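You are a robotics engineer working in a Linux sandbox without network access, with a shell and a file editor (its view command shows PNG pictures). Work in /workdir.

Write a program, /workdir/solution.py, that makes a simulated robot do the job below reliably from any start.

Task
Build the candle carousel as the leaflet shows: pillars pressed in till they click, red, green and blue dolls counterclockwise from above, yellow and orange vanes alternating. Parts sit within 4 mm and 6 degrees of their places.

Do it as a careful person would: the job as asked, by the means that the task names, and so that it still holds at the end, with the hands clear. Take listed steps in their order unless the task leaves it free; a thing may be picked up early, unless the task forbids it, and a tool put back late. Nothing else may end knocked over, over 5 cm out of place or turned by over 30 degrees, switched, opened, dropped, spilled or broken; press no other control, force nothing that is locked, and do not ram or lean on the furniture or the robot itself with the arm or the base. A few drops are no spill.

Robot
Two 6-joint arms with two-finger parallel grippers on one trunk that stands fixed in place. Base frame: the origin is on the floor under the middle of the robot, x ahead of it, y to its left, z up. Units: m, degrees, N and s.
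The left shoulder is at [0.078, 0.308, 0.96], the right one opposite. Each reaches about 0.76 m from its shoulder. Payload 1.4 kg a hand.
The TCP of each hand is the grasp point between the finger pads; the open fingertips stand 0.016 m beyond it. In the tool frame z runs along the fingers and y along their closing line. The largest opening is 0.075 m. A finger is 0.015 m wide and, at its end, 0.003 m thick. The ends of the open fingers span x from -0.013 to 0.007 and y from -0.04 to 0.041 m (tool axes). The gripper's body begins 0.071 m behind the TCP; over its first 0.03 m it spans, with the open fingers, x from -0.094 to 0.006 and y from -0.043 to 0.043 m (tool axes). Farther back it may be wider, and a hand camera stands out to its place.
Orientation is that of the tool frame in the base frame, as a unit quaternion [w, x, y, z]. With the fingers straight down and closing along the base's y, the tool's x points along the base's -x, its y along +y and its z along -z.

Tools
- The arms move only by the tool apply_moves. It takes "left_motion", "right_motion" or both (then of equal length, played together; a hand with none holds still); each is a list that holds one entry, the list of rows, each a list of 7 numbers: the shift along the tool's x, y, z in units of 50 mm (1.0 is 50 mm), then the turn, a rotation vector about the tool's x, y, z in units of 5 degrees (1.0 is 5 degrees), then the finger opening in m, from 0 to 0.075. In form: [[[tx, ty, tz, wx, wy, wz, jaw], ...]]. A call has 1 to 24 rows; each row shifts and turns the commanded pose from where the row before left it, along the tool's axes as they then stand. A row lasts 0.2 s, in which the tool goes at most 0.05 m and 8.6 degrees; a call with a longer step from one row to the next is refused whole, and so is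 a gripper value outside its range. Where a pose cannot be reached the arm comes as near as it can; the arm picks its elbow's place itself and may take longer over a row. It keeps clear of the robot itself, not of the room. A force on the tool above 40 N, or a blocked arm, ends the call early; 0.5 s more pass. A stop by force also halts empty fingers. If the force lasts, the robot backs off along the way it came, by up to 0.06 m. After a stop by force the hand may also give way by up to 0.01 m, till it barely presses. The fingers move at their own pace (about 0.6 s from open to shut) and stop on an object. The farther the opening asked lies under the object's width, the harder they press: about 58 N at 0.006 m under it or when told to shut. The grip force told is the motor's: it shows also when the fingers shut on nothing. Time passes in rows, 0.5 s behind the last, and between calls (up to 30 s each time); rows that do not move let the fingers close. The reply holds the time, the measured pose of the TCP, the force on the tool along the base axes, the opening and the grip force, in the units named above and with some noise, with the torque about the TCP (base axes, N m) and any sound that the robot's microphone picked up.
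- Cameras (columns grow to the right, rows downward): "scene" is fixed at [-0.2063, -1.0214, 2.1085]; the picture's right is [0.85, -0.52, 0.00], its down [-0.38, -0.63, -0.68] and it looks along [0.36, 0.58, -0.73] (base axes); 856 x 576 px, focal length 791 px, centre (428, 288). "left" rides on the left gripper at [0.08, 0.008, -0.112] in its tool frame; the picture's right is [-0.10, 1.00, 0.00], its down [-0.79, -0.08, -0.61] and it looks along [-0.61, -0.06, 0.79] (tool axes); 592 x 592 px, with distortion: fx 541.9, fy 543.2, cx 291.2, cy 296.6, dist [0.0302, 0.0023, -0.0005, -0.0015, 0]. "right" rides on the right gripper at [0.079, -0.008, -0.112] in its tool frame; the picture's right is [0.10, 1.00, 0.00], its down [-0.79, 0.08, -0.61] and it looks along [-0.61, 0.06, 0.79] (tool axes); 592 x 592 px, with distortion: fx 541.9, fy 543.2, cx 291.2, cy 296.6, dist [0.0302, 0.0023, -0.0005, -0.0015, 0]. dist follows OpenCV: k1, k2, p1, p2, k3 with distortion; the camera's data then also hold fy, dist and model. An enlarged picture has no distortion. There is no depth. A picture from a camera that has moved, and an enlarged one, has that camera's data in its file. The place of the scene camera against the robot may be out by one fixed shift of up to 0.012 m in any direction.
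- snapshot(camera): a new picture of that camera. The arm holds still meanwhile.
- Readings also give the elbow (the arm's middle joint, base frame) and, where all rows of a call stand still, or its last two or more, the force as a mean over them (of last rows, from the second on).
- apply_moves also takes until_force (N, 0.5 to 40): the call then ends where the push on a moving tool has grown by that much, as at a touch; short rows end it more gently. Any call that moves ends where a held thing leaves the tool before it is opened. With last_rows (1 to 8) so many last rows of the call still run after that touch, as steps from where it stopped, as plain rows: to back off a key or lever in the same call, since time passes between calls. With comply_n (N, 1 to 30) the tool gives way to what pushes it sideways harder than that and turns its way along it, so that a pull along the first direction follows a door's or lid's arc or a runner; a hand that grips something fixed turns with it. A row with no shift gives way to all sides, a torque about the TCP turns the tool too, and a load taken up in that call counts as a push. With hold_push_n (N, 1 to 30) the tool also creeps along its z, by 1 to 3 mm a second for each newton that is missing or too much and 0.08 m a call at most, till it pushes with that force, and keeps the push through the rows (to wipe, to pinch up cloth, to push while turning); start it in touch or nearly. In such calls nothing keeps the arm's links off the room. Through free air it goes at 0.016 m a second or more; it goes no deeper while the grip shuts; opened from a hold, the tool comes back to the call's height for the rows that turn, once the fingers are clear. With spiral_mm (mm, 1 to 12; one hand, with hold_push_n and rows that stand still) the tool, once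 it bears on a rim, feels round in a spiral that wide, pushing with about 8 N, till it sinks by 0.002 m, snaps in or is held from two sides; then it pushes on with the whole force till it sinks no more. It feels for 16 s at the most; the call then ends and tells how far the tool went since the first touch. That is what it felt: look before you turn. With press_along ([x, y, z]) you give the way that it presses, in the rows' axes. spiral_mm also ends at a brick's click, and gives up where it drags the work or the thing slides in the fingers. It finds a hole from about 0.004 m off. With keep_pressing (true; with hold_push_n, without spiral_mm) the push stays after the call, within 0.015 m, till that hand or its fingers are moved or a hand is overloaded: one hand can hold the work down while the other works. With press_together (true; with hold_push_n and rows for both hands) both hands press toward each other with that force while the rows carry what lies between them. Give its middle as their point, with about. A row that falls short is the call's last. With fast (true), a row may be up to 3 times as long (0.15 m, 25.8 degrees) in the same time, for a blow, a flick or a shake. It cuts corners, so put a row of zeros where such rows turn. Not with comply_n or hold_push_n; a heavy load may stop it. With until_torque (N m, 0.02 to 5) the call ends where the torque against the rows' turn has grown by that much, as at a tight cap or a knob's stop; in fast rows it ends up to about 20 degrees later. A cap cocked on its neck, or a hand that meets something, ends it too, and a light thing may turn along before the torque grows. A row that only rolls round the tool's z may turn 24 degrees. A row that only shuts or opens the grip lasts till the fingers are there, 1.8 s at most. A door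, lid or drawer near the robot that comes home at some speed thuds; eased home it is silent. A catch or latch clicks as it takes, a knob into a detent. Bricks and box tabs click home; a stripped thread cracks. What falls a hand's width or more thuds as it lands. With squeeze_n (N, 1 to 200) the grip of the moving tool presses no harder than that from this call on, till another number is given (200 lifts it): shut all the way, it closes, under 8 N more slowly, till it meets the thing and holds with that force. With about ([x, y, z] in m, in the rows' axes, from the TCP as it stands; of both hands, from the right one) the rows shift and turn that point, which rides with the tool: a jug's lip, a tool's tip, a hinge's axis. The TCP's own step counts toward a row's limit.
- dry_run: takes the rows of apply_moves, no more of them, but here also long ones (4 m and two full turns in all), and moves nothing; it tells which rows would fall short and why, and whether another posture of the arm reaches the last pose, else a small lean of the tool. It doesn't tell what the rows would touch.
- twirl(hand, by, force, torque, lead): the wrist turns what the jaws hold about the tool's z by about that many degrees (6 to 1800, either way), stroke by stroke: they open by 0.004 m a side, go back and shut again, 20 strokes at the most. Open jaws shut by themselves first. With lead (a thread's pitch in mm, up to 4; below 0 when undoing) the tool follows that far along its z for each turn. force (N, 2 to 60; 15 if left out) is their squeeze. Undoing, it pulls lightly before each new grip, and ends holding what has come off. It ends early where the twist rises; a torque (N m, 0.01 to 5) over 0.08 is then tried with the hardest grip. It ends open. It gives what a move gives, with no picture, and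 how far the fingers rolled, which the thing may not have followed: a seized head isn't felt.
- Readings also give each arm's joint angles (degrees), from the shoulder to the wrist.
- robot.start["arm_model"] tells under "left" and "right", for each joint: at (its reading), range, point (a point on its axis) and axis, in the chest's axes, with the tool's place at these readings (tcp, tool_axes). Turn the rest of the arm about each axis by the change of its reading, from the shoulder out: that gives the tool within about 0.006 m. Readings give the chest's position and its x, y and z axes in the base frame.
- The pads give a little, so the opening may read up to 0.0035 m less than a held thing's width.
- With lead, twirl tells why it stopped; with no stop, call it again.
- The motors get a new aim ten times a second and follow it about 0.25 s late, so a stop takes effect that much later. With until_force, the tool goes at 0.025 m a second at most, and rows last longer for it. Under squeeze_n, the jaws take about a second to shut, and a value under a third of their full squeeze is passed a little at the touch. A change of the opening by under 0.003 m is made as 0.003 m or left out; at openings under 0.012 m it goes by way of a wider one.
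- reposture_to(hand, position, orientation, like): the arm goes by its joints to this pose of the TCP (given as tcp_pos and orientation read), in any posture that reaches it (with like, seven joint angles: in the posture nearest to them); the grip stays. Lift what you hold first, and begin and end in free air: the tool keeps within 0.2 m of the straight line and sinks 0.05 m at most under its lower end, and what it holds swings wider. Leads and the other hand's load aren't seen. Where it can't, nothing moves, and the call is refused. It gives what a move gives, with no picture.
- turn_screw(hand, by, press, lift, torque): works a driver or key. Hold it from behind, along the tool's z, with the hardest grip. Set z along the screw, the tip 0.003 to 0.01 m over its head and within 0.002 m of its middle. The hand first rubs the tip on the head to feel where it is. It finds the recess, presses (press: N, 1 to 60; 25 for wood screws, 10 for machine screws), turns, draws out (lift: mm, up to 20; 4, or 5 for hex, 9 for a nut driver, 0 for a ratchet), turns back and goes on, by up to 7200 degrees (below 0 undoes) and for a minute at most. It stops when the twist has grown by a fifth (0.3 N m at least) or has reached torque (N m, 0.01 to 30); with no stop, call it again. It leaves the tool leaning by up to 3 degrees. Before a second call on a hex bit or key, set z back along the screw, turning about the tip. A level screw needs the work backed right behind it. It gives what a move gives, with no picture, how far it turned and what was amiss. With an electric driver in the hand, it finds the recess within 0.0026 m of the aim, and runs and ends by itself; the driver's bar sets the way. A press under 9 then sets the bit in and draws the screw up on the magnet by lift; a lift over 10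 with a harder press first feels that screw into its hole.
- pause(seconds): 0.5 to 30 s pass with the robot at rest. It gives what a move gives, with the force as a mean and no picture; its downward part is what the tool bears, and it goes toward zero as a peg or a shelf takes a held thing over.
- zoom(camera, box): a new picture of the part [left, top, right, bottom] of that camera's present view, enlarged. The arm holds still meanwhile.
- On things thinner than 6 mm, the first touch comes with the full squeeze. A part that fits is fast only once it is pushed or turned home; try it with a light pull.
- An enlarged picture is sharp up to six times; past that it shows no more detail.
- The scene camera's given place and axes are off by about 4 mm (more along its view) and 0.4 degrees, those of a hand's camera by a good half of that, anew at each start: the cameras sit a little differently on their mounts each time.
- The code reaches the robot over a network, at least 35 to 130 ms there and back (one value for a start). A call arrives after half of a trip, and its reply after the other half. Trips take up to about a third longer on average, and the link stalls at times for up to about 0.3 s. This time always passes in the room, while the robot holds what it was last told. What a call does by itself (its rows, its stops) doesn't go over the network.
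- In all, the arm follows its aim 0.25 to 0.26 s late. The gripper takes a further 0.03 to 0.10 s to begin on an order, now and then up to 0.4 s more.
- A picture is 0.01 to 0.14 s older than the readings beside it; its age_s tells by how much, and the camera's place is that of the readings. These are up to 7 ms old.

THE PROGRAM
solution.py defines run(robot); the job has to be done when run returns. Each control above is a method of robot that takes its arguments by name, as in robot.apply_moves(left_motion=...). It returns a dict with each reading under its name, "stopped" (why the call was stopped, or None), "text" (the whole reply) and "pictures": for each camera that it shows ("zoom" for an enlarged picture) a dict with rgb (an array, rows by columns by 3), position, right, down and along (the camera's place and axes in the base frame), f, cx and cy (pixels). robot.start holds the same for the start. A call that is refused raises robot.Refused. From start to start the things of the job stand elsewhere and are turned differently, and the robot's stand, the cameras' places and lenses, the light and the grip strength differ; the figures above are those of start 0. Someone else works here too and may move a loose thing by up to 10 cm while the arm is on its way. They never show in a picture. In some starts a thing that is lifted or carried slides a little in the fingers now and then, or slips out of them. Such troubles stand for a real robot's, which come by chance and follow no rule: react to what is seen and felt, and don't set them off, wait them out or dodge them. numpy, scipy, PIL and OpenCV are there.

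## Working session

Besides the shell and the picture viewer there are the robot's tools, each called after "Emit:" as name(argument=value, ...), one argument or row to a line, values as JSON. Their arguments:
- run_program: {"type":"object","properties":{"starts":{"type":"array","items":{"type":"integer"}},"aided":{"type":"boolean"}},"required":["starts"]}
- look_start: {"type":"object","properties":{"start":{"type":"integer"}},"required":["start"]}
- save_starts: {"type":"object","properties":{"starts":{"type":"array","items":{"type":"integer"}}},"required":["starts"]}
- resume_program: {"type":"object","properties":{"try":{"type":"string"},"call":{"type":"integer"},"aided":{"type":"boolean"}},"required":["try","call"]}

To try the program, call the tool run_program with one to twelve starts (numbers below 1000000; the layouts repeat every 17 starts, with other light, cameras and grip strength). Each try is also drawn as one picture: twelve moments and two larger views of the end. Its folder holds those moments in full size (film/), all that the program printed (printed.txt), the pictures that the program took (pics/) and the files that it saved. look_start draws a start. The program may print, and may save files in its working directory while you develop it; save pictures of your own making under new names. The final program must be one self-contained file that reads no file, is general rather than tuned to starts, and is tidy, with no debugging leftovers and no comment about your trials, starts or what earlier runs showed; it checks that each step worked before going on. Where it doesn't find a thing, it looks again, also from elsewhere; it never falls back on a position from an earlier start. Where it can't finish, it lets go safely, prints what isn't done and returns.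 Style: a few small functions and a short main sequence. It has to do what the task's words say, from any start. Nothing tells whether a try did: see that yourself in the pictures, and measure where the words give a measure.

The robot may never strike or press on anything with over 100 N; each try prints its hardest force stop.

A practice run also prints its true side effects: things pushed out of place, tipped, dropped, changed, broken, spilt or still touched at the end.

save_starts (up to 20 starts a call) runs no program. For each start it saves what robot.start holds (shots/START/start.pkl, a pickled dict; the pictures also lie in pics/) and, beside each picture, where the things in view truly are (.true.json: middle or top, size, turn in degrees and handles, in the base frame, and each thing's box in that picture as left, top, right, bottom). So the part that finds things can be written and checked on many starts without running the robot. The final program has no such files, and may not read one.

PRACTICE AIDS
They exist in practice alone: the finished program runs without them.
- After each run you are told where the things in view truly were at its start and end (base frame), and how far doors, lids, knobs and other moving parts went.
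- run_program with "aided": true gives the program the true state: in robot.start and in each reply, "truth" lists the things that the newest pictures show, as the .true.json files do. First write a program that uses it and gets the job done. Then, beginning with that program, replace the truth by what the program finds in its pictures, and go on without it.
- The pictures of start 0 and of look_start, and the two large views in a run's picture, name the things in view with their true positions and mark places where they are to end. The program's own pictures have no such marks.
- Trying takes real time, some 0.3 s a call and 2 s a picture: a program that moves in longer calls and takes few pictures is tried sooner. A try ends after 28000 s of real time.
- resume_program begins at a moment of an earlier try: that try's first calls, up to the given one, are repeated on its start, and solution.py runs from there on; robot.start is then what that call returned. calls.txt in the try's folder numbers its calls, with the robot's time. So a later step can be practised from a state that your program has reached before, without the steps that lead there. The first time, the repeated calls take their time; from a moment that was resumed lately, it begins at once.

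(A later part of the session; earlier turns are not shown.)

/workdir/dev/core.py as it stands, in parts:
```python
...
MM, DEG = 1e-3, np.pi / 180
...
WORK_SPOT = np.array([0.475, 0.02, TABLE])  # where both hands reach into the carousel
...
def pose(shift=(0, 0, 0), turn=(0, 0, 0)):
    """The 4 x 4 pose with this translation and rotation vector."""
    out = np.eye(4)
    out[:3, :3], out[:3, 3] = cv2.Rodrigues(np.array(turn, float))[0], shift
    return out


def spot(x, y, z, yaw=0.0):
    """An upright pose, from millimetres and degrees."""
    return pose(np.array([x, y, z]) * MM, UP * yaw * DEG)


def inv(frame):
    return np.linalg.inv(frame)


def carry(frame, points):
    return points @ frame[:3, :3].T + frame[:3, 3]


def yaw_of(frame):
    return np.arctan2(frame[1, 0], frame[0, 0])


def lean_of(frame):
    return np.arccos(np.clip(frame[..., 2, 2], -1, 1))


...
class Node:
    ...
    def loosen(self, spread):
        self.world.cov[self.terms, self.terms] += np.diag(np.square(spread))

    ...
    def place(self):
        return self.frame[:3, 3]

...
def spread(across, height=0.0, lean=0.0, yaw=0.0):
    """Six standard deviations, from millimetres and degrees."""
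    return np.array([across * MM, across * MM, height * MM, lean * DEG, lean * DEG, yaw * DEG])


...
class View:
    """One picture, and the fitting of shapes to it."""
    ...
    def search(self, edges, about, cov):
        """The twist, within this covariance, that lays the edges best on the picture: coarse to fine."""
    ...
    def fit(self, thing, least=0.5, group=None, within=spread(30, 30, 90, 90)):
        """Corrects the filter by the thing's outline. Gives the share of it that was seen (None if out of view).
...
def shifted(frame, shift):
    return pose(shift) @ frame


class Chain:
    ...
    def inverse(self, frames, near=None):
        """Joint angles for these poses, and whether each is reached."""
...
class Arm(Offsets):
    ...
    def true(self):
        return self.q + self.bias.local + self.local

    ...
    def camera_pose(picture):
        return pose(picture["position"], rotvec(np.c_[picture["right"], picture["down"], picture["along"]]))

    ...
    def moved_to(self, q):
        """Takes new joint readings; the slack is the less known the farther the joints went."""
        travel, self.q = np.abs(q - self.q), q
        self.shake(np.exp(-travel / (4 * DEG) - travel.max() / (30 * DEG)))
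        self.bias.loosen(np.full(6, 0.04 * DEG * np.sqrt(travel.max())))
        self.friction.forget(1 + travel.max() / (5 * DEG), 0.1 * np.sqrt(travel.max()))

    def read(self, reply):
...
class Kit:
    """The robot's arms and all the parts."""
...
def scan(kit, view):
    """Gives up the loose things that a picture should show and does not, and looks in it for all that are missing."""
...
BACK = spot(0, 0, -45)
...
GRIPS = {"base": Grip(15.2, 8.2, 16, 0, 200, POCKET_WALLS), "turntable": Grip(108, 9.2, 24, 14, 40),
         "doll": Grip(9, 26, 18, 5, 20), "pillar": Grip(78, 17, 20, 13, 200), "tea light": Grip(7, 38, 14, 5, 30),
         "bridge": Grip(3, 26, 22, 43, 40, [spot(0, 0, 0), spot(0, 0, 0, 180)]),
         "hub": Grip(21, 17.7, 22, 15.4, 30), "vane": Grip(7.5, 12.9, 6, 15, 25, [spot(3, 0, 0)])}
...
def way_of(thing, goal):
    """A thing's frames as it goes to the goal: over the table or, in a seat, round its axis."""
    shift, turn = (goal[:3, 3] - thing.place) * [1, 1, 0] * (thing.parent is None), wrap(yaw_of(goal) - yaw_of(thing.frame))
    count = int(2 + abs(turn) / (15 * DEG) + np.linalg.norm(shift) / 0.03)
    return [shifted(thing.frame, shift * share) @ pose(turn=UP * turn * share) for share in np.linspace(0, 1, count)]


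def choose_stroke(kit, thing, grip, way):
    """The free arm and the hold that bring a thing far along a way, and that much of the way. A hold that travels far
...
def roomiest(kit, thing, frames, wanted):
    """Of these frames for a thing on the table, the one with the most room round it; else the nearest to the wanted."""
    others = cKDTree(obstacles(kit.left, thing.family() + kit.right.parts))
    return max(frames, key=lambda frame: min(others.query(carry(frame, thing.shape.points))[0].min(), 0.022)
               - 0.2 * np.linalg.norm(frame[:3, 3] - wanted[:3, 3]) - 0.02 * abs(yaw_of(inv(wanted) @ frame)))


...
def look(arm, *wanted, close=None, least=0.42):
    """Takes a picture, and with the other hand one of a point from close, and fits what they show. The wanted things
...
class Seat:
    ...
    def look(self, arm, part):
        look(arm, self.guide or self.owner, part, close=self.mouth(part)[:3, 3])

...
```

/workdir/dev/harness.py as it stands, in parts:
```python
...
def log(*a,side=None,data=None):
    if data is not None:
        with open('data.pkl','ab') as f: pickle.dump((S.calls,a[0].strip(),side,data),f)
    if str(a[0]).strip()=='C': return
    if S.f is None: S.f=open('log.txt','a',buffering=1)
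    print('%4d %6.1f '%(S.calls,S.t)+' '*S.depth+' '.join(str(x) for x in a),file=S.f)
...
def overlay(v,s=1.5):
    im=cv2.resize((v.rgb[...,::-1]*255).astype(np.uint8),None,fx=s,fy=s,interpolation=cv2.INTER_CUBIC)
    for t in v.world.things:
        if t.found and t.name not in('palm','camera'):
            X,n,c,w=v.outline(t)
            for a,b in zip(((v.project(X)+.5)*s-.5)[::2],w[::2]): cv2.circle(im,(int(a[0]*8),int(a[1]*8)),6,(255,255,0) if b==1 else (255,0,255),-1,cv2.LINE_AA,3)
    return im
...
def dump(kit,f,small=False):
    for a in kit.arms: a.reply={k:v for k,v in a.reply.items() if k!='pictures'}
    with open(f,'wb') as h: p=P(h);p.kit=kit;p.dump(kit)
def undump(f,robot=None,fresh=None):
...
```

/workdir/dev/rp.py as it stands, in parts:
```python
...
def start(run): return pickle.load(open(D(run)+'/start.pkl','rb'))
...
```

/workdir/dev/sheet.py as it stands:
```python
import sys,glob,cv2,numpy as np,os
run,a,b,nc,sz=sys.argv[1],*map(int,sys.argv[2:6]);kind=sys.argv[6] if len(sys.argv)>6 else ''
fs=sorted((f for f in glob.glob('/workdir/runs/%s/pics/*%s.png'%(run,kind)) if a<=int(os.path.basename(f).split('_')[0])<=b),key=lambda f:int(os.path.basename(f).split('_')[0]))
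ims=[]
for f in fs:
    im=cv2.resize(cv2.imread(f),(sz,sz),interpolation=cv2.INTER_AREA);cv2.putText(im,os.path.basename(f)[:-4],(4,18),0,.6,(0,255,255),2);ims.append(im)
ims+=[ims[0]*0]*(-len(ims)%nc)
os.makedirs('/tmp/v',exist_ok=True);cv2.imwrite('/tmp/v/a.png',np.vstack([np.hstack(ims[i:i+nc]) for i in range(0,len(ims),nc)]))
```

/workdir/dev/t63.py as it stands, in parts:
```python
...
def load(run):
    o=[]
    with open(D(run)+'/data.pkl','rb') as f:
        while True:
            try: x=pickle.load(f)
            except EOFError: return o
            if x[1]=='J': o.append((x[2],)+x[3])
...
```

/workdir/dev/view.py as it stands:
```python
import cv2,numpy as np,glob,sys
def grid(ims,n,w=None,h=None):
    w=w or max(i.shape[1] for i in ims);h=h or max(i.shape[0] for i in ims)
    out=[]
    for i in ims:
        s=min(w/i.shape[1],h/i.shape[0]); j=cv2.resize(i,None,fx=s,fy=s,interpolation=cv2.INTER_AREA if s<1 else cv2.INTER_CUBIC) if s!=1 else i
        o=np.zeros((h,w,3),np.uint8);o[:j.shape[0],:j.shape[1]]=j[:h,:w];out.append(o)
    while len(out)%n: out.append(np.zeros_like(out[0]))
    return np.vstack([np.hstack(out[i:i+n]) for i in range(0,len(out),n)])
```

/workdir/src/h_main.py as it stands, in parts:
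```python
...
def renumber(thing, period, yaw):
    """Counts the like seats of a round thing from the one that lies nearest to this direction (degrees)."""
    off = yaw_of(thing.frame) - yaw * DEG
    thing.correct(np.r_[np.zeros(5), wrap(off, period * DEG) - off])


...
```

View /tmp/v/a.png

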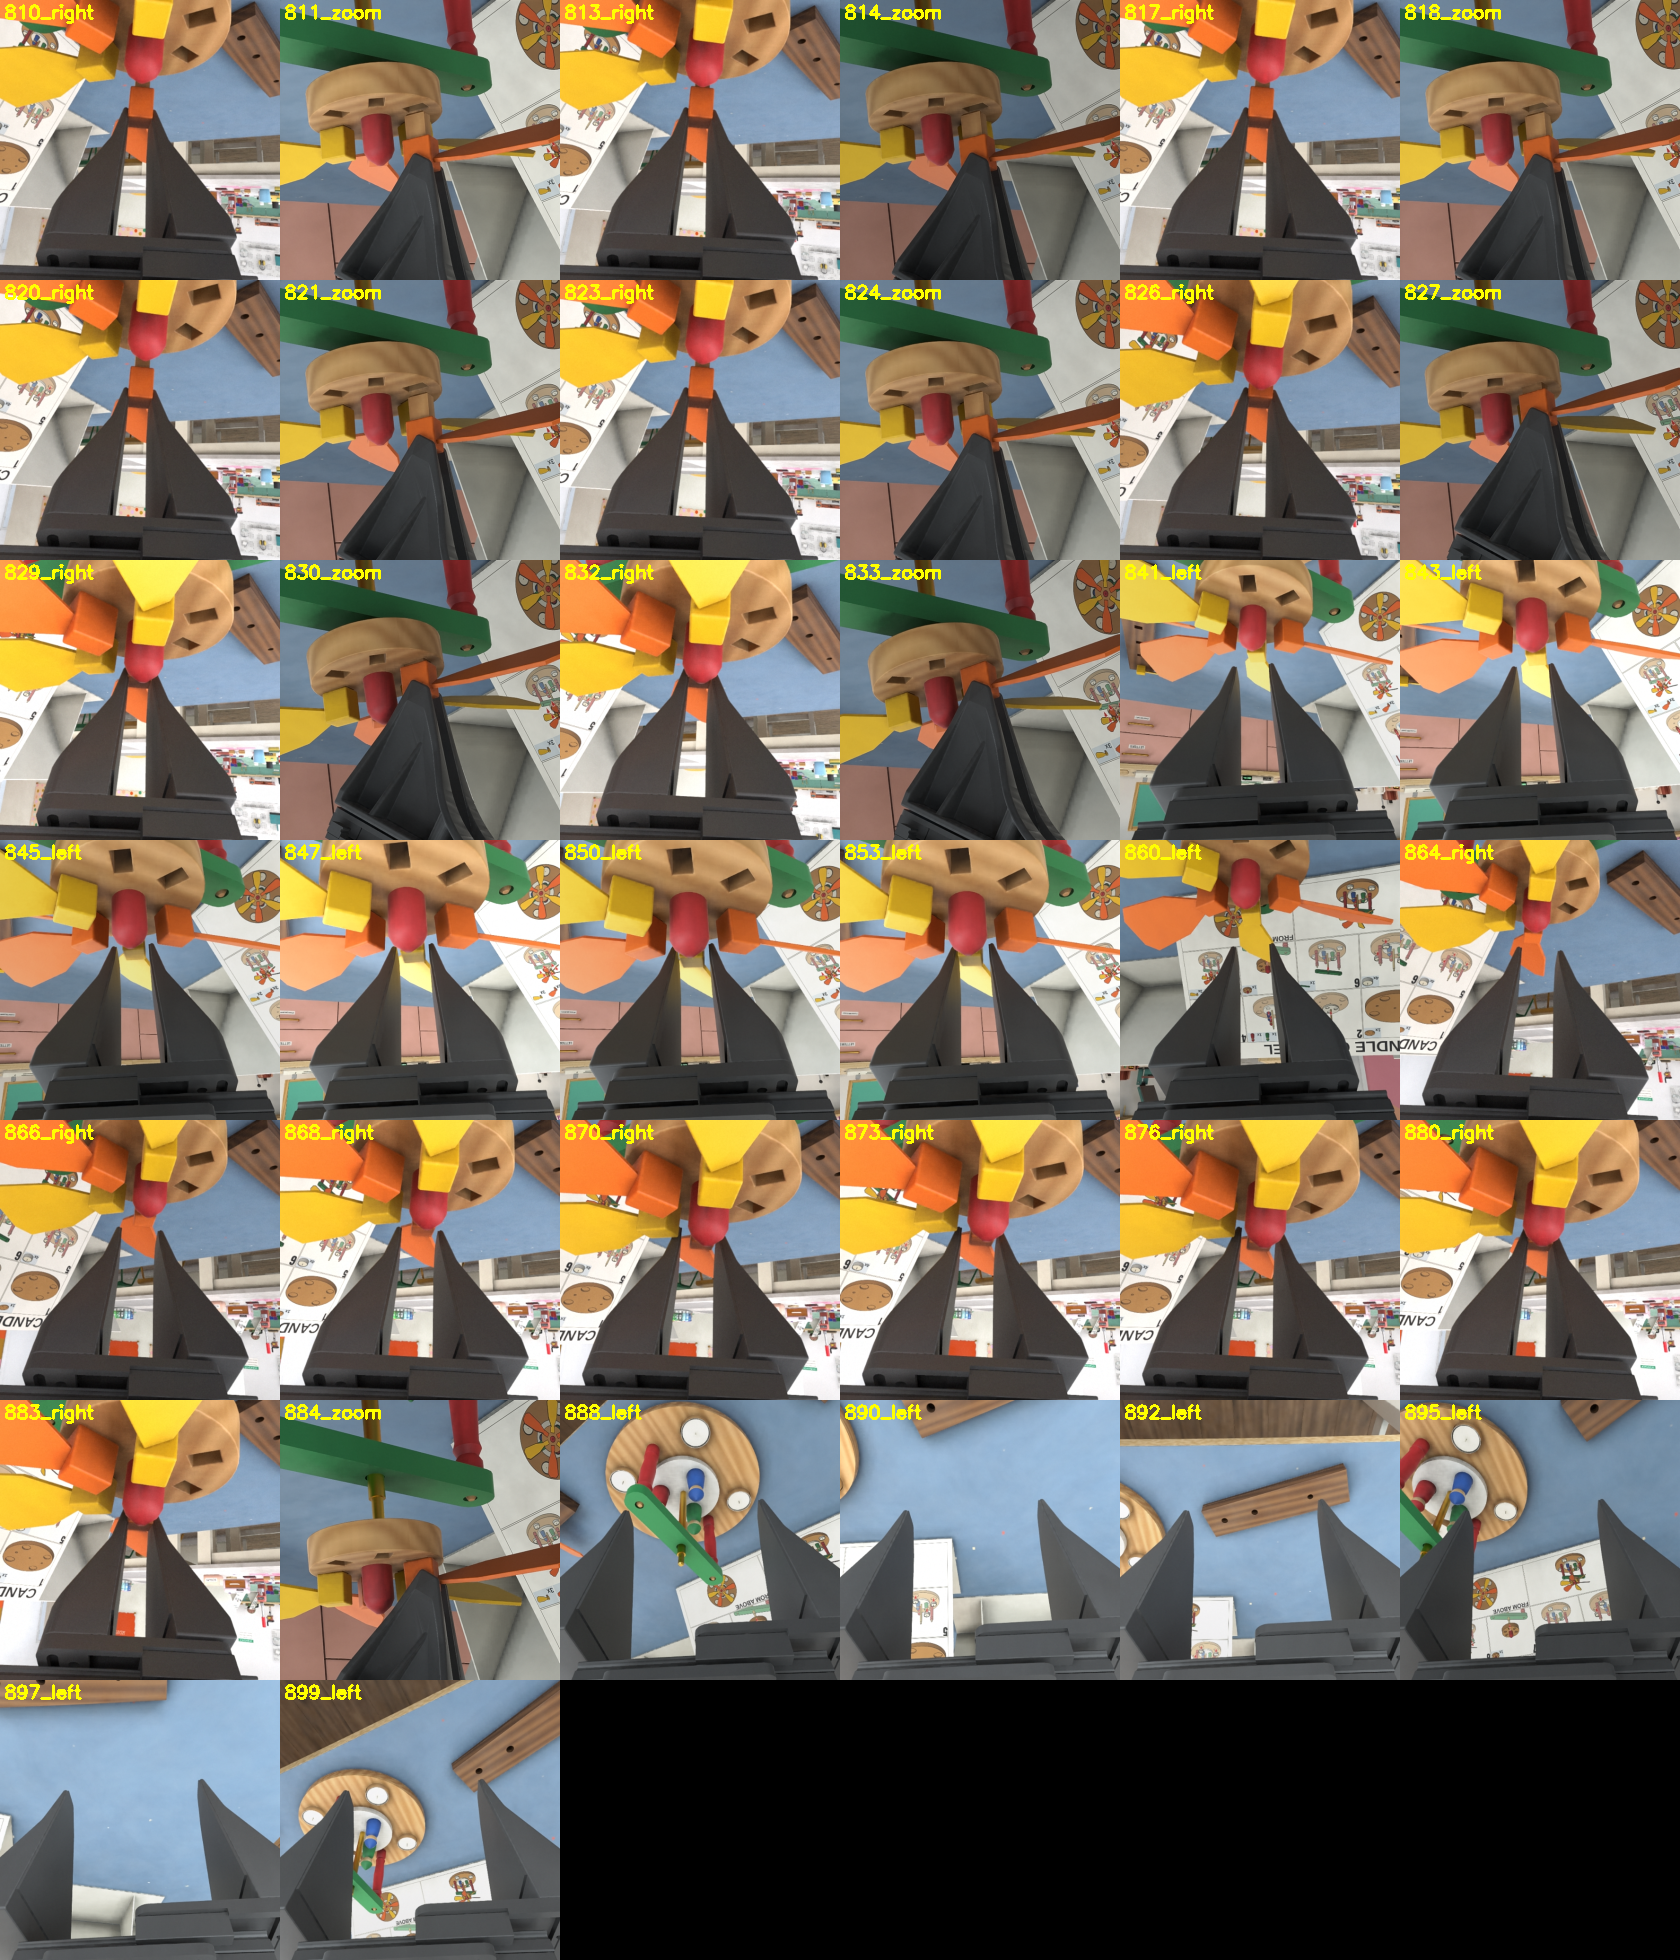

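```bash
cd /workdir/dev; python3 sheet.py 030_start858 20 100 6 280; ls ../runs/030_start858/pics | grep png | sort -n | head -40 | tr '\n' ' '
```

```text
000_left.png 000_right.png 000_scene.png 005_left.png 008_left.png 011_left.png 014_right.png 016_right.png 019_right.png 022_left.png 024_left.png 027_left.png 029_left.png 033_left.png 041_left.png 047_right.png 049_right.png 052_right.png 054_right.png 058_right.png 062_right.png 065_right.png 069_right.png 076_right.png 079_right.png 081_right.png 083_right.png 087_right.png 090_right.png 094_right.png 098_right.png 104_right.png 107_right.png 109_right.png 111_right.png 115_right.png 118_right.png 122_right.png 125_right.png 131_right.png 
```

View /tmp/v/a.png

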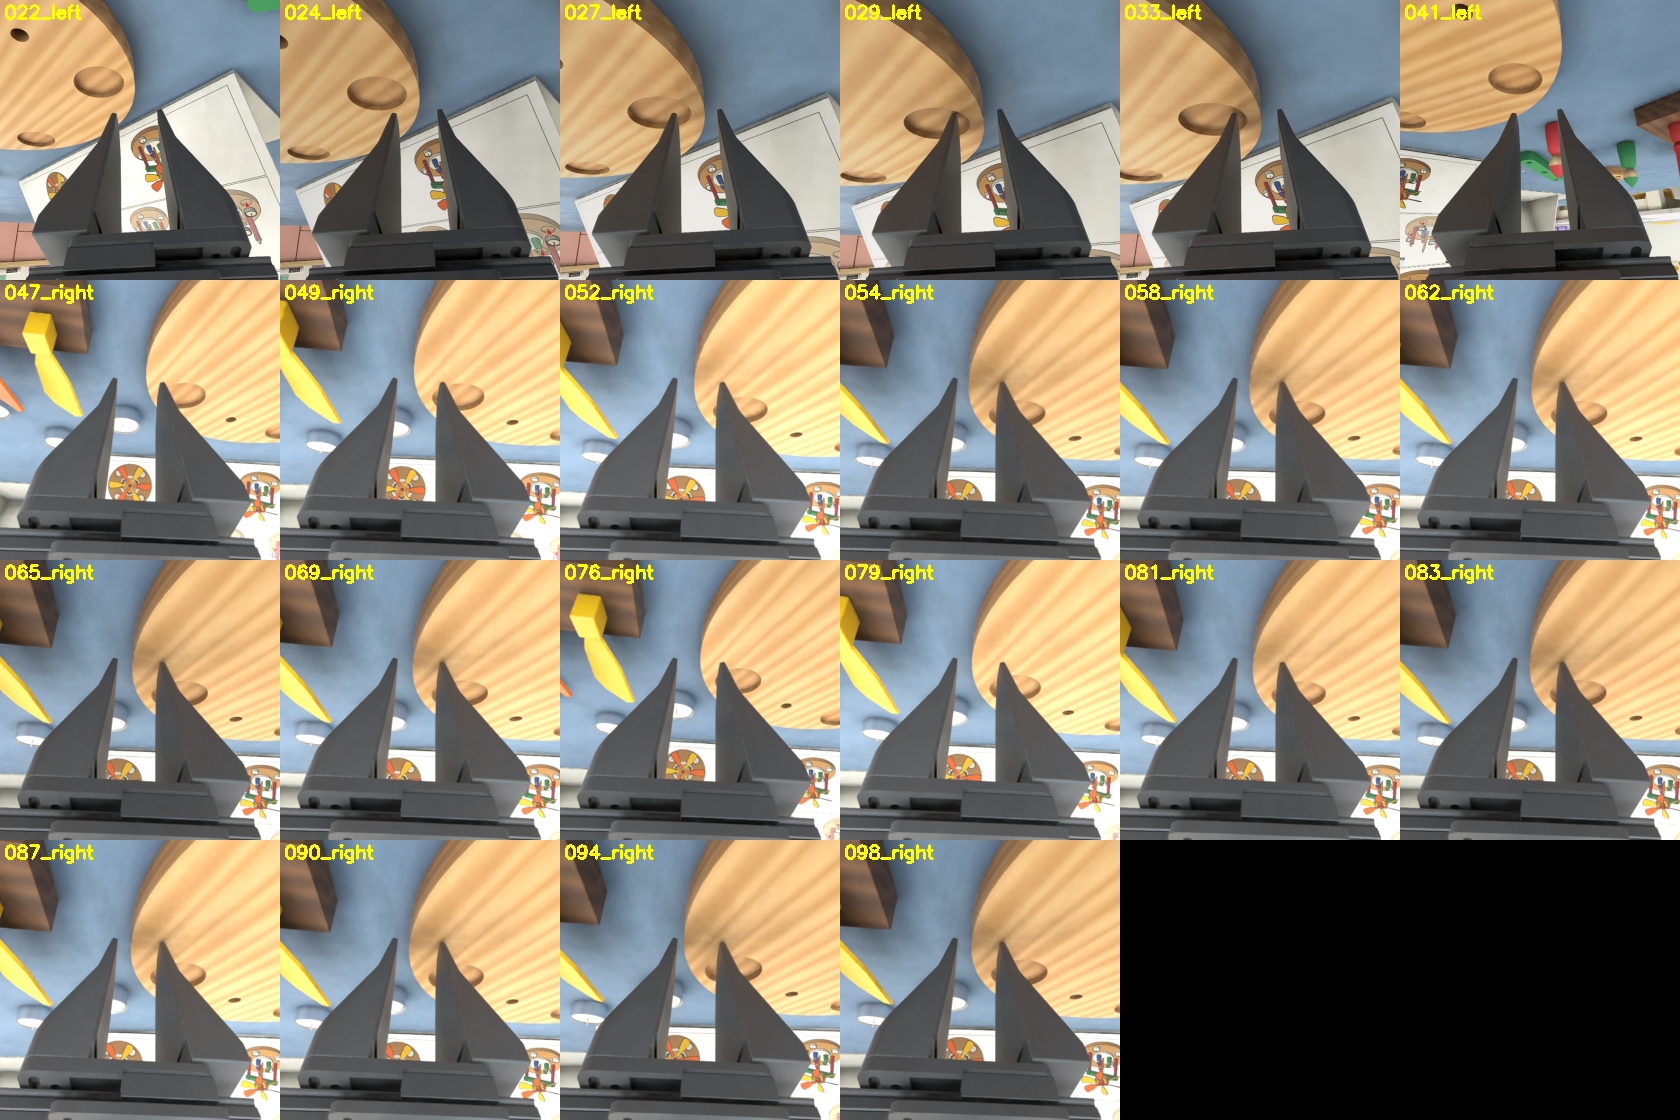

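Emit:
save_starts(
  starts=[858,856],
)

```text
shots/858: start.pkl, pics/000_scene.true.json, pics/000_right.true.json, pics/000_left.true.json
shots/856: start.pkl, pics/000_scene.true.json, pics/000_right.true.json, pics/000_left.true.json
```

```bash
cd /workdir/dev; cat rp.py; cat t73.py | head -40
```

```text
from harness import *
import harness
from view import grid
harness.log=core.log=lambda *a,**k:None
def D(run): return glob.glob('/workdir/runs/'+run)[0]
@functools.cache
def recs(run):
    o=[]
    with open(D(run)+'/rec.pkl','rb') as f:
        while True:
            try: o.append(pickle.load(f))
            except EOFError: return o
def pic(run,n):
    N=[r[0] for r in recs(run) if r[1] in('snapshot','zoom')];f=sorted(glob.glob(D(run)+'/pics/*.png'),key=lambda f:int(f.split('/')[-1].split('_')[0]))[N.index(n)-len(N)][:-4];p=json.load(open(f+'.json'));p['rgb']=cv2.imread(f+'.png')[...,::-1];return p,[r[2]['camera'] for r in recs(run) if r[0]==n][0]
def start(run): return pickle.load(open(D(run)+'/start.pkl','rb'))
def state(run,n):
    k=undump(D(run)+'/st/%04d.pkl'%n);p,h=pic(run,n);return k,View(p,getattr(k,h).camera)
def replay(run):
    class R: start=globals()['start'](run)
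    kit=Kit(R);yield kit
    for n,name,k,r in recs(run):
        if name=='apply_moves': (kit.left if 'left_motion' in k else kit.right).read(r)
        elif name=='snapshot':
            a=getattr(kit,k['camera']);p,_=pic(run,n);a.moved_to(a.chain.inverse(a.camera_pose(p)@inv(a.mount),a.q)[0]);v=View(p,a.camera);v.fits=[];v.n=n;v.arm=a;yield v
def alltruth(run):
    T={}
    for n,name,k,r in recs(run):
        for t in r.get('truth',[]): T[(t['name'],tuple(t['centre']))]=t
    return list(T.values())
def errs(kit,T):
    o=[]
    for t in kit.world.things:
        if t.found and t.name not in('finger','palm','camera','holder','rack'):
            nm=t.name.replace(' doll',' c');C=[x for x in T if nm in x['name']]
            p=t.place if nm!='vane' else carry(t.frame,np.array([.0395,0,0]))
            if C:
                x=min(C,key=lambda x:np.linalg.norm((x['centre']-p)[:2]));e=(p-x['centre'])[:2]*1e3
                o.append('%s %.0f,%.0f'%(t.name[:4],*e)+('/%.0f'%wrap(yaw_of(t.frame)/DEG-x['yaw'],{'hub':60}.get(nm,180)) if nm in('base','hub','bridge') else ''))
    return ' '.join(o)
from rp import *
def go(run,n0,n1,lost,first=None):
    N=[r[0] for r in recs(run) if r[1]=='snapshot' and n0<r[0]<=n1 and r[0]>=(first or 0)]
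    k,v=state(run,n0);t=lost(k);t.lose()
    for a in k.arms: a.held=None
    ims=[];last=n0
    for n in N:
        p,h=pic(run,n);a=getattr(k,h)
        for m,name,kw,r in recs(run):
            if last<m<n and name=='apply_moves': (k.left if 'left_motion' in kw else k.right).read(r)
        last=n
        v=View(p,a.camera);v.fits=[];v.fit(a.fingers[0],.65,a.fingers);t0=time.time()
        core.log=lambda *a,**k:print('   ',a)
        scan(k,v);nm=t.name.replace(' ','')[:6]
        print(n,'%.0fs'%(time.time()-t0),[t.name for t in k.missing()],t.place*1e3,rotvec(t.frame[:3,:3])/DEG,t.parent and t.parent.name,' '.join(f[len(nm)+1:] for f in v.fits if f.startswith(nm))[-200:])
        ims.append(overlay(v,1))
    return ims
if __name__=='__main__':
    ims=go('028_start510',44,60,lambda k:k.turntable)[1:4]+go('028_start512',1046,1074,lambda k:k.vanes[[v.place[1] for v in k.vanes].index(min(v.place[1] for v in k.vanes))],1051)[5:12:3]
    cv2.imwrite('/tmp/v/a.png',grid(ims,3,592,592))
```

```bash
cd /workdir/dev; cat > t81.py <<'E'
from rp import *
class R: start=pickle.load(open('../shots/858/start.pkl','rb'))
def P(name):
    f='../runs/030_start858/pics/'+name;p=json.load(open(f+'.json'));p['rgb']=cv2.imread(f+'.png')[...,::-1];return p
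def V(k,name):
    a=getattr(k,name.split('_')[1]);p=P(name);a.moved_to(a.chain.inverse(a.camera_pose(p)@inv(a.mount),a.q)[0]);v=View(p,a.camera);v.fits=[];return a,v
def lk(k,name,**kw):
    a,v=V(k,name);a.view=lambda point=None:v
    try: look(a,k.base,**kw)
    except Failed as e: print(e)
    del a.view
    print(name,v.fits,k.base.place*1e3,'%.1f'%(yaw_of(k.base.frame)/DEG),'sd %.1f'%(np.sqrt(k.world.cov[k.base.terms,k.base.terms][5,5])/DEG));return v
def gap(a,g):
    a.gap=g
    for f,s in zip(a.fingers,(-1,1)): f.local=pose([0,s*g/2,0])
if __name__=='__main__':
    k=Kit(R)
    for n in '005_left 008_left 011_left 014_right 016_right 019_right'.split():
        a,v=V(k,n);v.fit(a.fingers[0],.65,a.fingers);scan(k,v);print(n,k.base.place*1e3,yaw_of(k.base.frame)/DEG)
    renumber(k.base,180,0)
    frames = [shifted(pose(WORK_SPOT), [0, y * MM, 0]) for y in range(-20, 41, 5)]
    goal=roomiest(k,k.base,frames,pose(WORK_SPOT));arm,hold,way=choose_stroke(k,k.base,GRIPS['base'],way_of(k.base,goal));print(arm.side,way[-1][:3,3],yaw_of(way[-1])/DEG)
    gap(k.left,.0242);gap(k.right,.0242);ims=[]
    for n in '022_left 024_left 027_left 029_left 033_left'.split(): v=lk(k,n,least=.33)
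    ims.append(overlay(v,1))
    k.base.local=way[-1];k.base.loosen(spread(10,yaw=6));k.base.spun=40
    dump(k,'/tmp/k858.pkl')
    for n in '041_left 047_right 049_right 052_right 054_right 076_right 079_right'.split(): v=lk(k,n,least=.33);ims.append(overlay(v,1))
    cv2.imwrite('/tmp/v/a.png',grid(ims[:6],3,592,592))
E
python3 t81.py
```

```text
005_left [535.7  35.  740. ] -86.2935041233674
008_left [537.1  41.5 740. ] -84.08669718479374
011_left [537.6  41.3 740. ] -83.96131875286584
014_right [540.   43.9 740. ] -83.55866830876633
016_right [539.8  44.4 740. ] -83.65230715993711
019_right [540.5  45.5 740. ] -83.54116795993008
left [0.5 0.  0.7] -1.063039621607628e-06
022_left ['base:0.82'] [540.2  45.5 740. ] -83.8 sd 0.4
024_left ['base:0.77'] [540.2  45.3 740. ] -83.6 sd 0.5
027_left ['base:0.76'] [540.   45.2 740. ] -83.7 sd 0.5
029_left ['base:0.77'] [540.   45.1 740. ] -83.7 sd 0.5
033_left ['base:0.78'] [539.7  45.1 740. ] -83.7 sd 0.5
041_left ['base:0.19', 'greend:0.85', 'bridge:0.82', 'base:0.81'] [463.3  13.5 740. ] -23.6 sd 0.4
047_right ['vane:0.87', 'tealig:0.79', 'base:0.81'] [465.1  16.3 740. ] -23.7 sd 0.4
049_right ['vane:0.83', 'tealig:0.78', 'base:0.81'] [465.9  16.9 740. ] -23.7 sd 0.4
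052_right ['vane:0.85', 'tealig:0.75', 'base:0.80'] [466.2  17.3 740. ] -23.7 sd 0.4
054_right ['tealig:0.76', 'base:0.82'] [466.5  17.3 740. ] -23.7 sd 0.4
076_right ['vane:0.90', 'tealig:0.77', 'base:0.82'] [465.4  17.5 740. ] -23.8 sd 0.4
079_right ['vane:0.83', 'tealig:0.77', 'base:0.80'] [465.9  17.2 740. ] -23.9 sd 0.4
```

View /tmp/v/a.png

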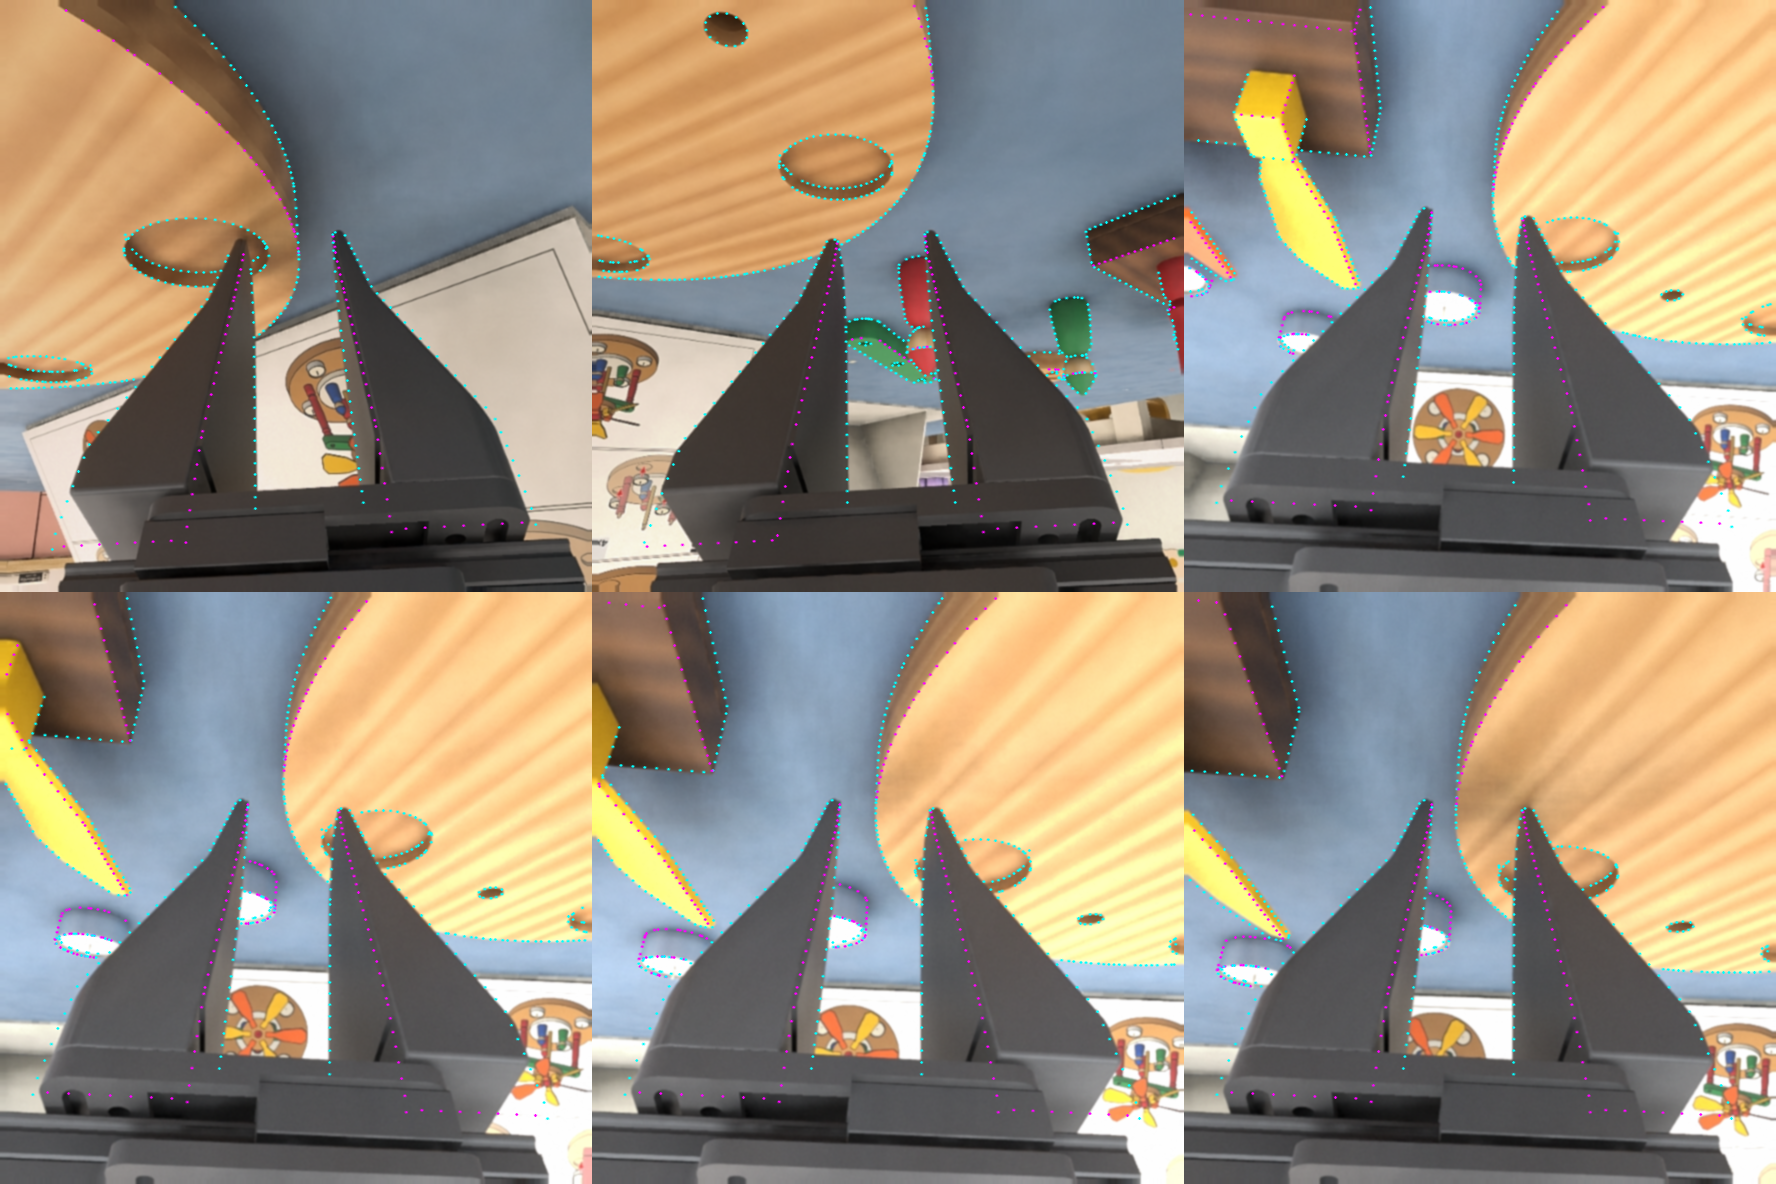

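```bash
cd /workdir/dev; cp ../shots/858/start.pkl /tmp/start.pkl; cat > t82.py <<'E'
from t81 import *
import io,contextlib
rng=np.random.default_rng(1)
for i in range(14):
    k=undump('/tmp/k858.pkl')
    p=rng.normal([470,17,0],[7,7,6]);k.base.local=spot(p[0],p[1],740,p[2]);o=[]
    for n in '041_left 047_right 049_right'.split():
        with contextlib.redirect_stdout(io.StringIO()): v=lk(k,n,least=.33)
        o.append(' '.join(f[5:] for f in v.fits if f.startswith('base'))+' -> %.0f'%(yaw_of(k.base.frame)/DEG))
    print(p,' | '.join(o),flush=True)
E
python3 t82.py
```

```text
[472.4  22.8   2. ] 0.44 0.80 -> -24 | 0.81 -> -24 | 0.82 -> -24
[460.9  23.3   2.7] 0.25 0.80 -> -24 | 0.82 -> -24 | 0.81 -> -24
[466.2  21.1   2.2] 0.18 0.80 -> -24 | 0.81 -> -24 | 0.81 -> -24
[472.1  17.2   3.3] 0.27 0.80 -> -24 | 0.81 -> -24 | 0.81 -> -24
[464.8  15.9  -2.9] 0.36 0.80 -> -24 | 0.81 -> -24 | 0.81 -> -24
[474.2  17.3  -1.8] 0.34 0.80 -> -24 | 0.81 -> -24 | 0.81 -> -24
[464.5  15.2   0. ] 0.22 0.81 -> -24 | 0.81 -> -24 | 0.81 -> -24
[468.1  26.1   6. ] 0.44 0.80 -> -24 | 0.81 -> -24 | 0.81 -> -24
[451.    3.8  -1. ] 0.23 0.80 -> -24 | 0.81 -> -24 | 0.81 -> -24
[467.   18.5   1.3] 0.29 0.81 -> -24 | 0.81 -> -24 | 0.81 -> -24
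[484.8   9.2  -2.3] 0.37 0.80 -> -24 | 0.81 -> -24 | 0.81 -> -24
[484.3  21.5   4. ] 0.20 0.65 -> -23 | 0.81 -> -24 | 0.82 -> -24
[466.4   5.5   1. ] 0.33 0.81 -> -24 | 0.81 -> -24 | 0.82 -> -24
[470.8   8.4  -4.1] 0.31 0.80 -> -24 | 0.81 -> -24 | 0.82 -> -24
```

```bash
cd /workdir/dev; cat > t83.py <<'E'
from t81 import *
k=undump('/tmp/k858.pkl')
def rel(a):
    L=inv(k.base.frame)@a.frame;tip=carry(L,np.array([0,0,.016]))
    print('    tip r %.1f bearing %.1f z %.1f heading %.1f tilt %.1f'%(np.hypot(*tip[:2])*1e3,np.arctan2(tip[1],tip[0])/DEG,tip[2]*1e3,np.arctan2(L[1,2],L[0,2])/DEG,180-lean_of(L)/DEG),'yaxis',np.arctan2(L[1,1],L[0,1])/DEG,(a.q/DEG))
for n in '041_left 047_right 049_right 052_right 054_right 058_right 062_right 065_right 069_right 076_right 079_right 081_right 083_right'.split(): v=lk(k,n,least=.33);rel(getattr(k,n[4:]))
E
python3 t83.py; ls ../runs/030_start858/pics | grep png | sort -n | tail -n +40 | tr '\n' ' '
```

```text
041_left ['base:0.19', 'greend:0.85', 'bridge:0.82', 'base:0.81'] [463.3  13.5 740. ] -23.6 sd 0.4
    tip r 101.6 bearing 149.3 z 63.1 heading 63.7 tilt 31.4 yaxis 155.66250242986925 [ 39.3  31.2 103.4  37.4 119.9  77.4]
047_right ['vane:0.87', 'tealig:0.79', 'base:0.81'] [465.1  16.3 740. ] -23.7 sd 0.4
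    tip r 127.2 bearing -81.9 z 64.6 heading 15.9 tilt 22.6 yaxis 109.44670626344599 [ 29.1  32.4 101.6  30.5 103.5  31.4]
049_right ['vane:0.83', 'tealig:0.78', 'base:0.81'] [465.9  16.9 740. ] -23.7 sd 0.4
    tip r 115.2 bearing -71.1 z 42.5 heading 19.6 tilt 24.7 yaxis 110.02726466171109 [ 28.1  37.7  99.   25.2 102.8  30. ]
052_right ['vane:0.85', 'tealig:0.75', 'base:0.80'] [466.2  17.3 740. ] -23.7 sd 0.4
    tip r 115.7 bearing -69.4 z 29.1 heading 20.2 tilt 24.4 yaxis 110.26186755701234 [ 27.6  39.9  98.6  23.4 102.2  29.6]
054_right ['tealig:0.76', 'base:0.82'] [466.5  17.3 740. ] -23.7 sd 0.4
    tip r 112.4 bearing -67.3 z 23.5 heading 21.0 tilt 24.1 yaxis 110.32175411325845 [ 27.5  41.6  97.2  23.2 101.8  29.5]
058_right ['tealig:0.76', 'base:0.81'] [466.7  17.3 740. ] -23.7 sd 0.4
    tip r 113.0 bearing -67.6 z 23.4 heading 22.6 tilt 24.2 yaxis 110.90876834483872 [ 27.3  41.2  98.   22.4 101.3  28.8]
062_right ['tealig:0.73', 'base:0.82'] [466.6  17.3 740. ] -23.8 sd 0.5
    tip r 114.1 bearing -67.4 z 23.5 heading 21.6 tilt 24.2 yaxis 110.85309961818413 [ 27.3  41.3  97.8  22.8 101.8  28.8]
065_right ['tealig:0.76', 'base:0.83'] [466.7  17.2 740. ] -23.8 sd 0.5
    tip r 114.7 bearing -67.3 z 23.5 heading 21.6 tilt 24.3 yaxis 111.17141140302626 [ 27.3  41.2  98.   22.6 101.8  28.5]
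069_right ['tealig:0.77', 'base:0.81'] [466.8  17.2 740. ] -23.8 sd 0.5
    tip r 114.9 bearing -67.0 z 23.5 heading 21.8 tilt 24.6 yaxis 111.48264576322306 [ 27.3  41.2  98.2  22.1 101.9  28.1]
076_right ['vane:0.90', 'tealig:0.78', 'base:0.81'] [465.6  17.5 740. ] -23.9 sd 0.4
    tip r 123.3 bearing -80.6 z 56.9 heading 18.3 tilt 22.1 yaxis 111.04477516181734 [ 28.9  34.2 100.5  30.  102.3  30.1]
079_right ['vane:0.83', 'tealig:0.76', 'base:0.80'] [466.1  17.2 740. ] -23.9 sd 0.4
    tip r 115.2 bearing -73.5 z 36.7 heading 20.9 tilt 23.7 yaxis 111.22141889690778 [ 28.2  38.1  99.7  24.9 102.   29.4]
081_right ['vane:0.89', 'tealig:0.76', 'base:0.82'] [466.2  17.5 740. ] -24.0 sd 0.4
    tip r 115.2 bearing -70.3 z 27.1 heading 20.5 tilt 24.0 yaxis 110.67085682066698 [ 27.7  40.   98.8  23.5 102.3  29.6]
083_right ['tealig:0.78', 'base:0.83'] [466.4  17.5 740. ] -23.9 sd 0.4
    tip r 113.0 bearing -67.0 z 23.5 heading 21.0 tilt 24.3 yaxis 110.413876376063 [ 27.5  41.5  97.4  23.1 102.1  29.5]
131_right.png 133_right.png 136_right.png 138_right.png 141_right.png 145_right.png 148_right.png 151_right.png 157_right.png 160_right.png 162_right.png 164_right.png 167_right.png 171_right.png 174_right.png 177_right.png 183_right.png 185_right.png 187_right.png 190_right.png 193_right.png 196_right.png 199_right.png 203_right.png 209_right.png 211_right.png 213_right.png 215_right.png 218_right.png 221_right.png 225_right.png 228_right.png 234_right.png 236_right.png 238_right.png 240_right.png 243_right.png 246_right.png 250_right.png 253_right.png 
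```

```bash
cd /workdir/dev; cat > t84.py <<'E'
from rp import *
class R: start=pickle.load(open('../shots/856/start.pkl','rb'))
k=Kit(R);a=k.right;print(a.chain.limits/DEG)
p=json.load(open('../runs/030_start856/pics/832_right.json'));F=a.camera_pose(p)@inv(a.mount);q=a.chain.inverse(F)[0];print(F[:3,3]*1e3,q/DEG,180-lean_of(F)/DEG,yaw_of(F)/DEG-180+360)
C=spot(471,26,900)
for t in range(0,-70,-10):
    G=C@spot(0,0,0,t)@inv(C)@F
    print(t,[(q/DEG,r) for q,r in (a.chain.inverse(G@B,q) for B in(np.eye(4),BACK))])
E
python3 t84.py; cd ../runs/030_start864; python3 - <<'E'
import glob,json,os
fs=sorted(glob.glob('pics/*.json'),key=lambda f:int(os.path.basename(f).split('_')[0]))
o=[]
for f in fs:
    p=json.load(open(f))
    if 600<int(os.path.basename(f).split('_')[0])<1100 and 'zoom' not in f:o.append('%s:%.0f,%.0f,%.0f'%(os.path.basename(f)[:-9],*[x*1e3 for x in p['position']]))
print(' '.join(o[::4]))
E
```

```text
[[-148.  -88.   24.  -88.    2. -118.]
 [ 173.  118.  175.   88.  178.  118.]]
[486.8  46.3 941.2] [ 36.7  49.6  45.   56.8  76.5 -22.5] 31.379295660189115 62.597144944988884
0 [(array([ 36.7,  49.6,  45. ,  56.8,  76.5, -22.5]), np.True_), (array([ 35.5,  44.5,  45.3,  61.9,  75.9, -23.7]), np.True_)]
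-10 [(array([ 37.1,  47.9,  48.5,  53.3,  81.6, -13.3]), np.True_), (array([ 36.3,  42. ,  49.8,  57.9,  81.3, -14. ]), np.True_)]
-20 [(array([37.6, 46.8, 50.4, 51.5, 87. , -4.3]), np.True_), (array([37.3, 40.7, 52.2, 55.9, 86.9, -4.5]), np.True_)]
-30 [(array([38. , 46.5, 51.1, 51.2, 92.5,  4.6]), np.True_), (array([38.3, 40.3, 52.8, 55.6, 92.6,  4.8]), np.True_)]
-40 [(array([38.5, 46.7, 50.5, 52.3, 97.8, 13.7]), np.True_), (array([39.3, 40.9, 51.7, 57. , 98.2, 14.3]), np.True_)]
-50 [(array([ 39. ,  47.7,  48.5,  55. , 103. ,  22.9]), np.True_), (array([ 40.2,  42.5,  48.7,  60.2, 103.6,  24. ]), np.True_)]
-60 [(array([ 39.5,  49.5,  45. ,  59.3, 107.9,  32.6]), np.True_), (array([ 41.1,  45.3,  43.4,  65.6, 108.6,  34.1]), np.True_)]
602_:524,140,852 612_:531,171,854 625_:345,58,979 637_:345,54,986 649_:344,55,984 661_:342,54,986 674_:350,46,974 686_:343,51,984 698_:344,50,981 710_:342,54,984 723_:343,52,982 735_:343,52,983 747_:343,52,984 759_:342,53,988 772_:342,50,982 784_:349,46,979 796_:342,50,985 808_:350,45,975 821_:349,45,981 835_:341,49,982 847_:343,50,979 859_:344,51,980 872_:343,51,984 884_:344,49,984 896_:352,46,977 908_:343,51,984 920_:343,51,980 933_:342,52,986 945_:344,52,979 957_:344,52,984 969_:351,47,975 981_:351,47,979 994_:342,52,985 1006_:344,52,980 1018_:351,46,972 1030_:344,51,984 1042_:341,52,980 1055_:342,53,981 1067_:344,52,979 1079_:343,51,980 1091_:344,52,982
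```

```bash
cd /workdir/dev; cat > t85.py <<'E'
from rp import *
for d in sorted(glob.glob('/workdir/runs/029_*')):
    L=open(d+'/log.txt').read().split('\n');o=[];fresh=None
    for i,l in enumerate(L):
        if re.search(r'leave right \w+ vane',l) if (re:=__import__('re')) else 0:
            n=int([x for x in L[i:] if ' fits ' in x][0].split()[0])
            k=undump(d+'/st/%04d.pkl'%n,fresh=fresh);fresh=fresh or k;a=k.right
            o.append('%.0f/%.0f t%.0f'%(a.true[2]/DEG,a.q[2]/DEG,180-lean_of(a.frame)/DEG))
    print(d[-3:],k.base.place[:2]*1e3,a.bias.local/DEG,o,flush=True)
E
python3 t85.py; python3 sheet.py 030_start864 625 720 6 300 zoom
```

```text
680 [477.9  31.1] [-0.   0.3 -0.2  0.  -1.6 -3.2] ['59/60 t41', '55/56 t41', '55/56 t40', '47/47 t36', '49/49 t38', '55/55 t36']
681 [473.5  37.3] [-1.8  0.3  0.   1.5 -1.   5.1] ['57/57 t43', '41/41 t34', '45/45 t37', '45/45 t37', '52/52 t39', '56/56 t36']
682 [477.6  22.7] [-0.5  0.3 -0.1  2.7  2.   0.3] ['60/61 t42', '49/49 t37', '39/39 t33', '54/54 t37', '56/56 t38', '68/68 t41']
683 [482.4  13.6] [-0.1 -0.  -0.1  0.7  1.9 -0.6] ['68/69 t46', '58/59 t38', '55/56 t37', '58/58 t40', '72/72 t46', '57/58 t35']
685 [479.8  15.4] [-1.7  0.2  0.3  2.2 -0.6 -5.4] ['59/59 t40', '49/50 t38', '52/52 t38', '50/50 t37', '55/55 t38', '58/58 t36']
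686 [481.4  25.4] [ 0.2 -0.1 -0.1 -1.6 -0.2  2.9] ['59/60 t41', '57/57 t41', '40/40 t35', '47/47 t36', '59/59 t39', '56/57 t36']
687 [476.4  29.6] [ 0.5  0.2 -0.1  1.8  0.2 -1.3] ['55/55 t39', '52/52 t37', '47/47 t32', '49/50 t36', '51/51 t37', '57/57 t37']
688 [484.8  23.7] [ 1.4 -0.2 -0.3 -2.3  0.2 -0.1] ['57/57 t42', '50/50 t39', '41/41 t34', '51/51 t37', '48/48 t36', '66/66 t41']
690 [475.6  32.2] [1.7 0.2 0.3 1.9 1.8 0.9] ['58/59 t40', '54/54 t40', '41/41 t36', '49/49 t37', '48/48 t38', '54/54 t35']
691 [481.9  11.3] [-1.   0.4 -0.2  2.3 -0.   1.8] ['63/64 t43', '50/51 t34', '60/61 t40', '53/53 t37', '56/56 t37', '66/66 t39']
692 [479.9  19.3] [-1.   0.   0.1  1.1  1.2  2.4] ['60/60 t42', '60/60 t41', '47/47 t35', '47/47 t33', '58/58 t38', '59/59 t37']
693 [477.   31.5] [ 0.1 -0.1  0.3  1.3  0.8  1.8] ['58/58 t40', '51/51 t41', '28/28 t32', '47/47 t38', '54/54 t39', '64/64 t40']
```

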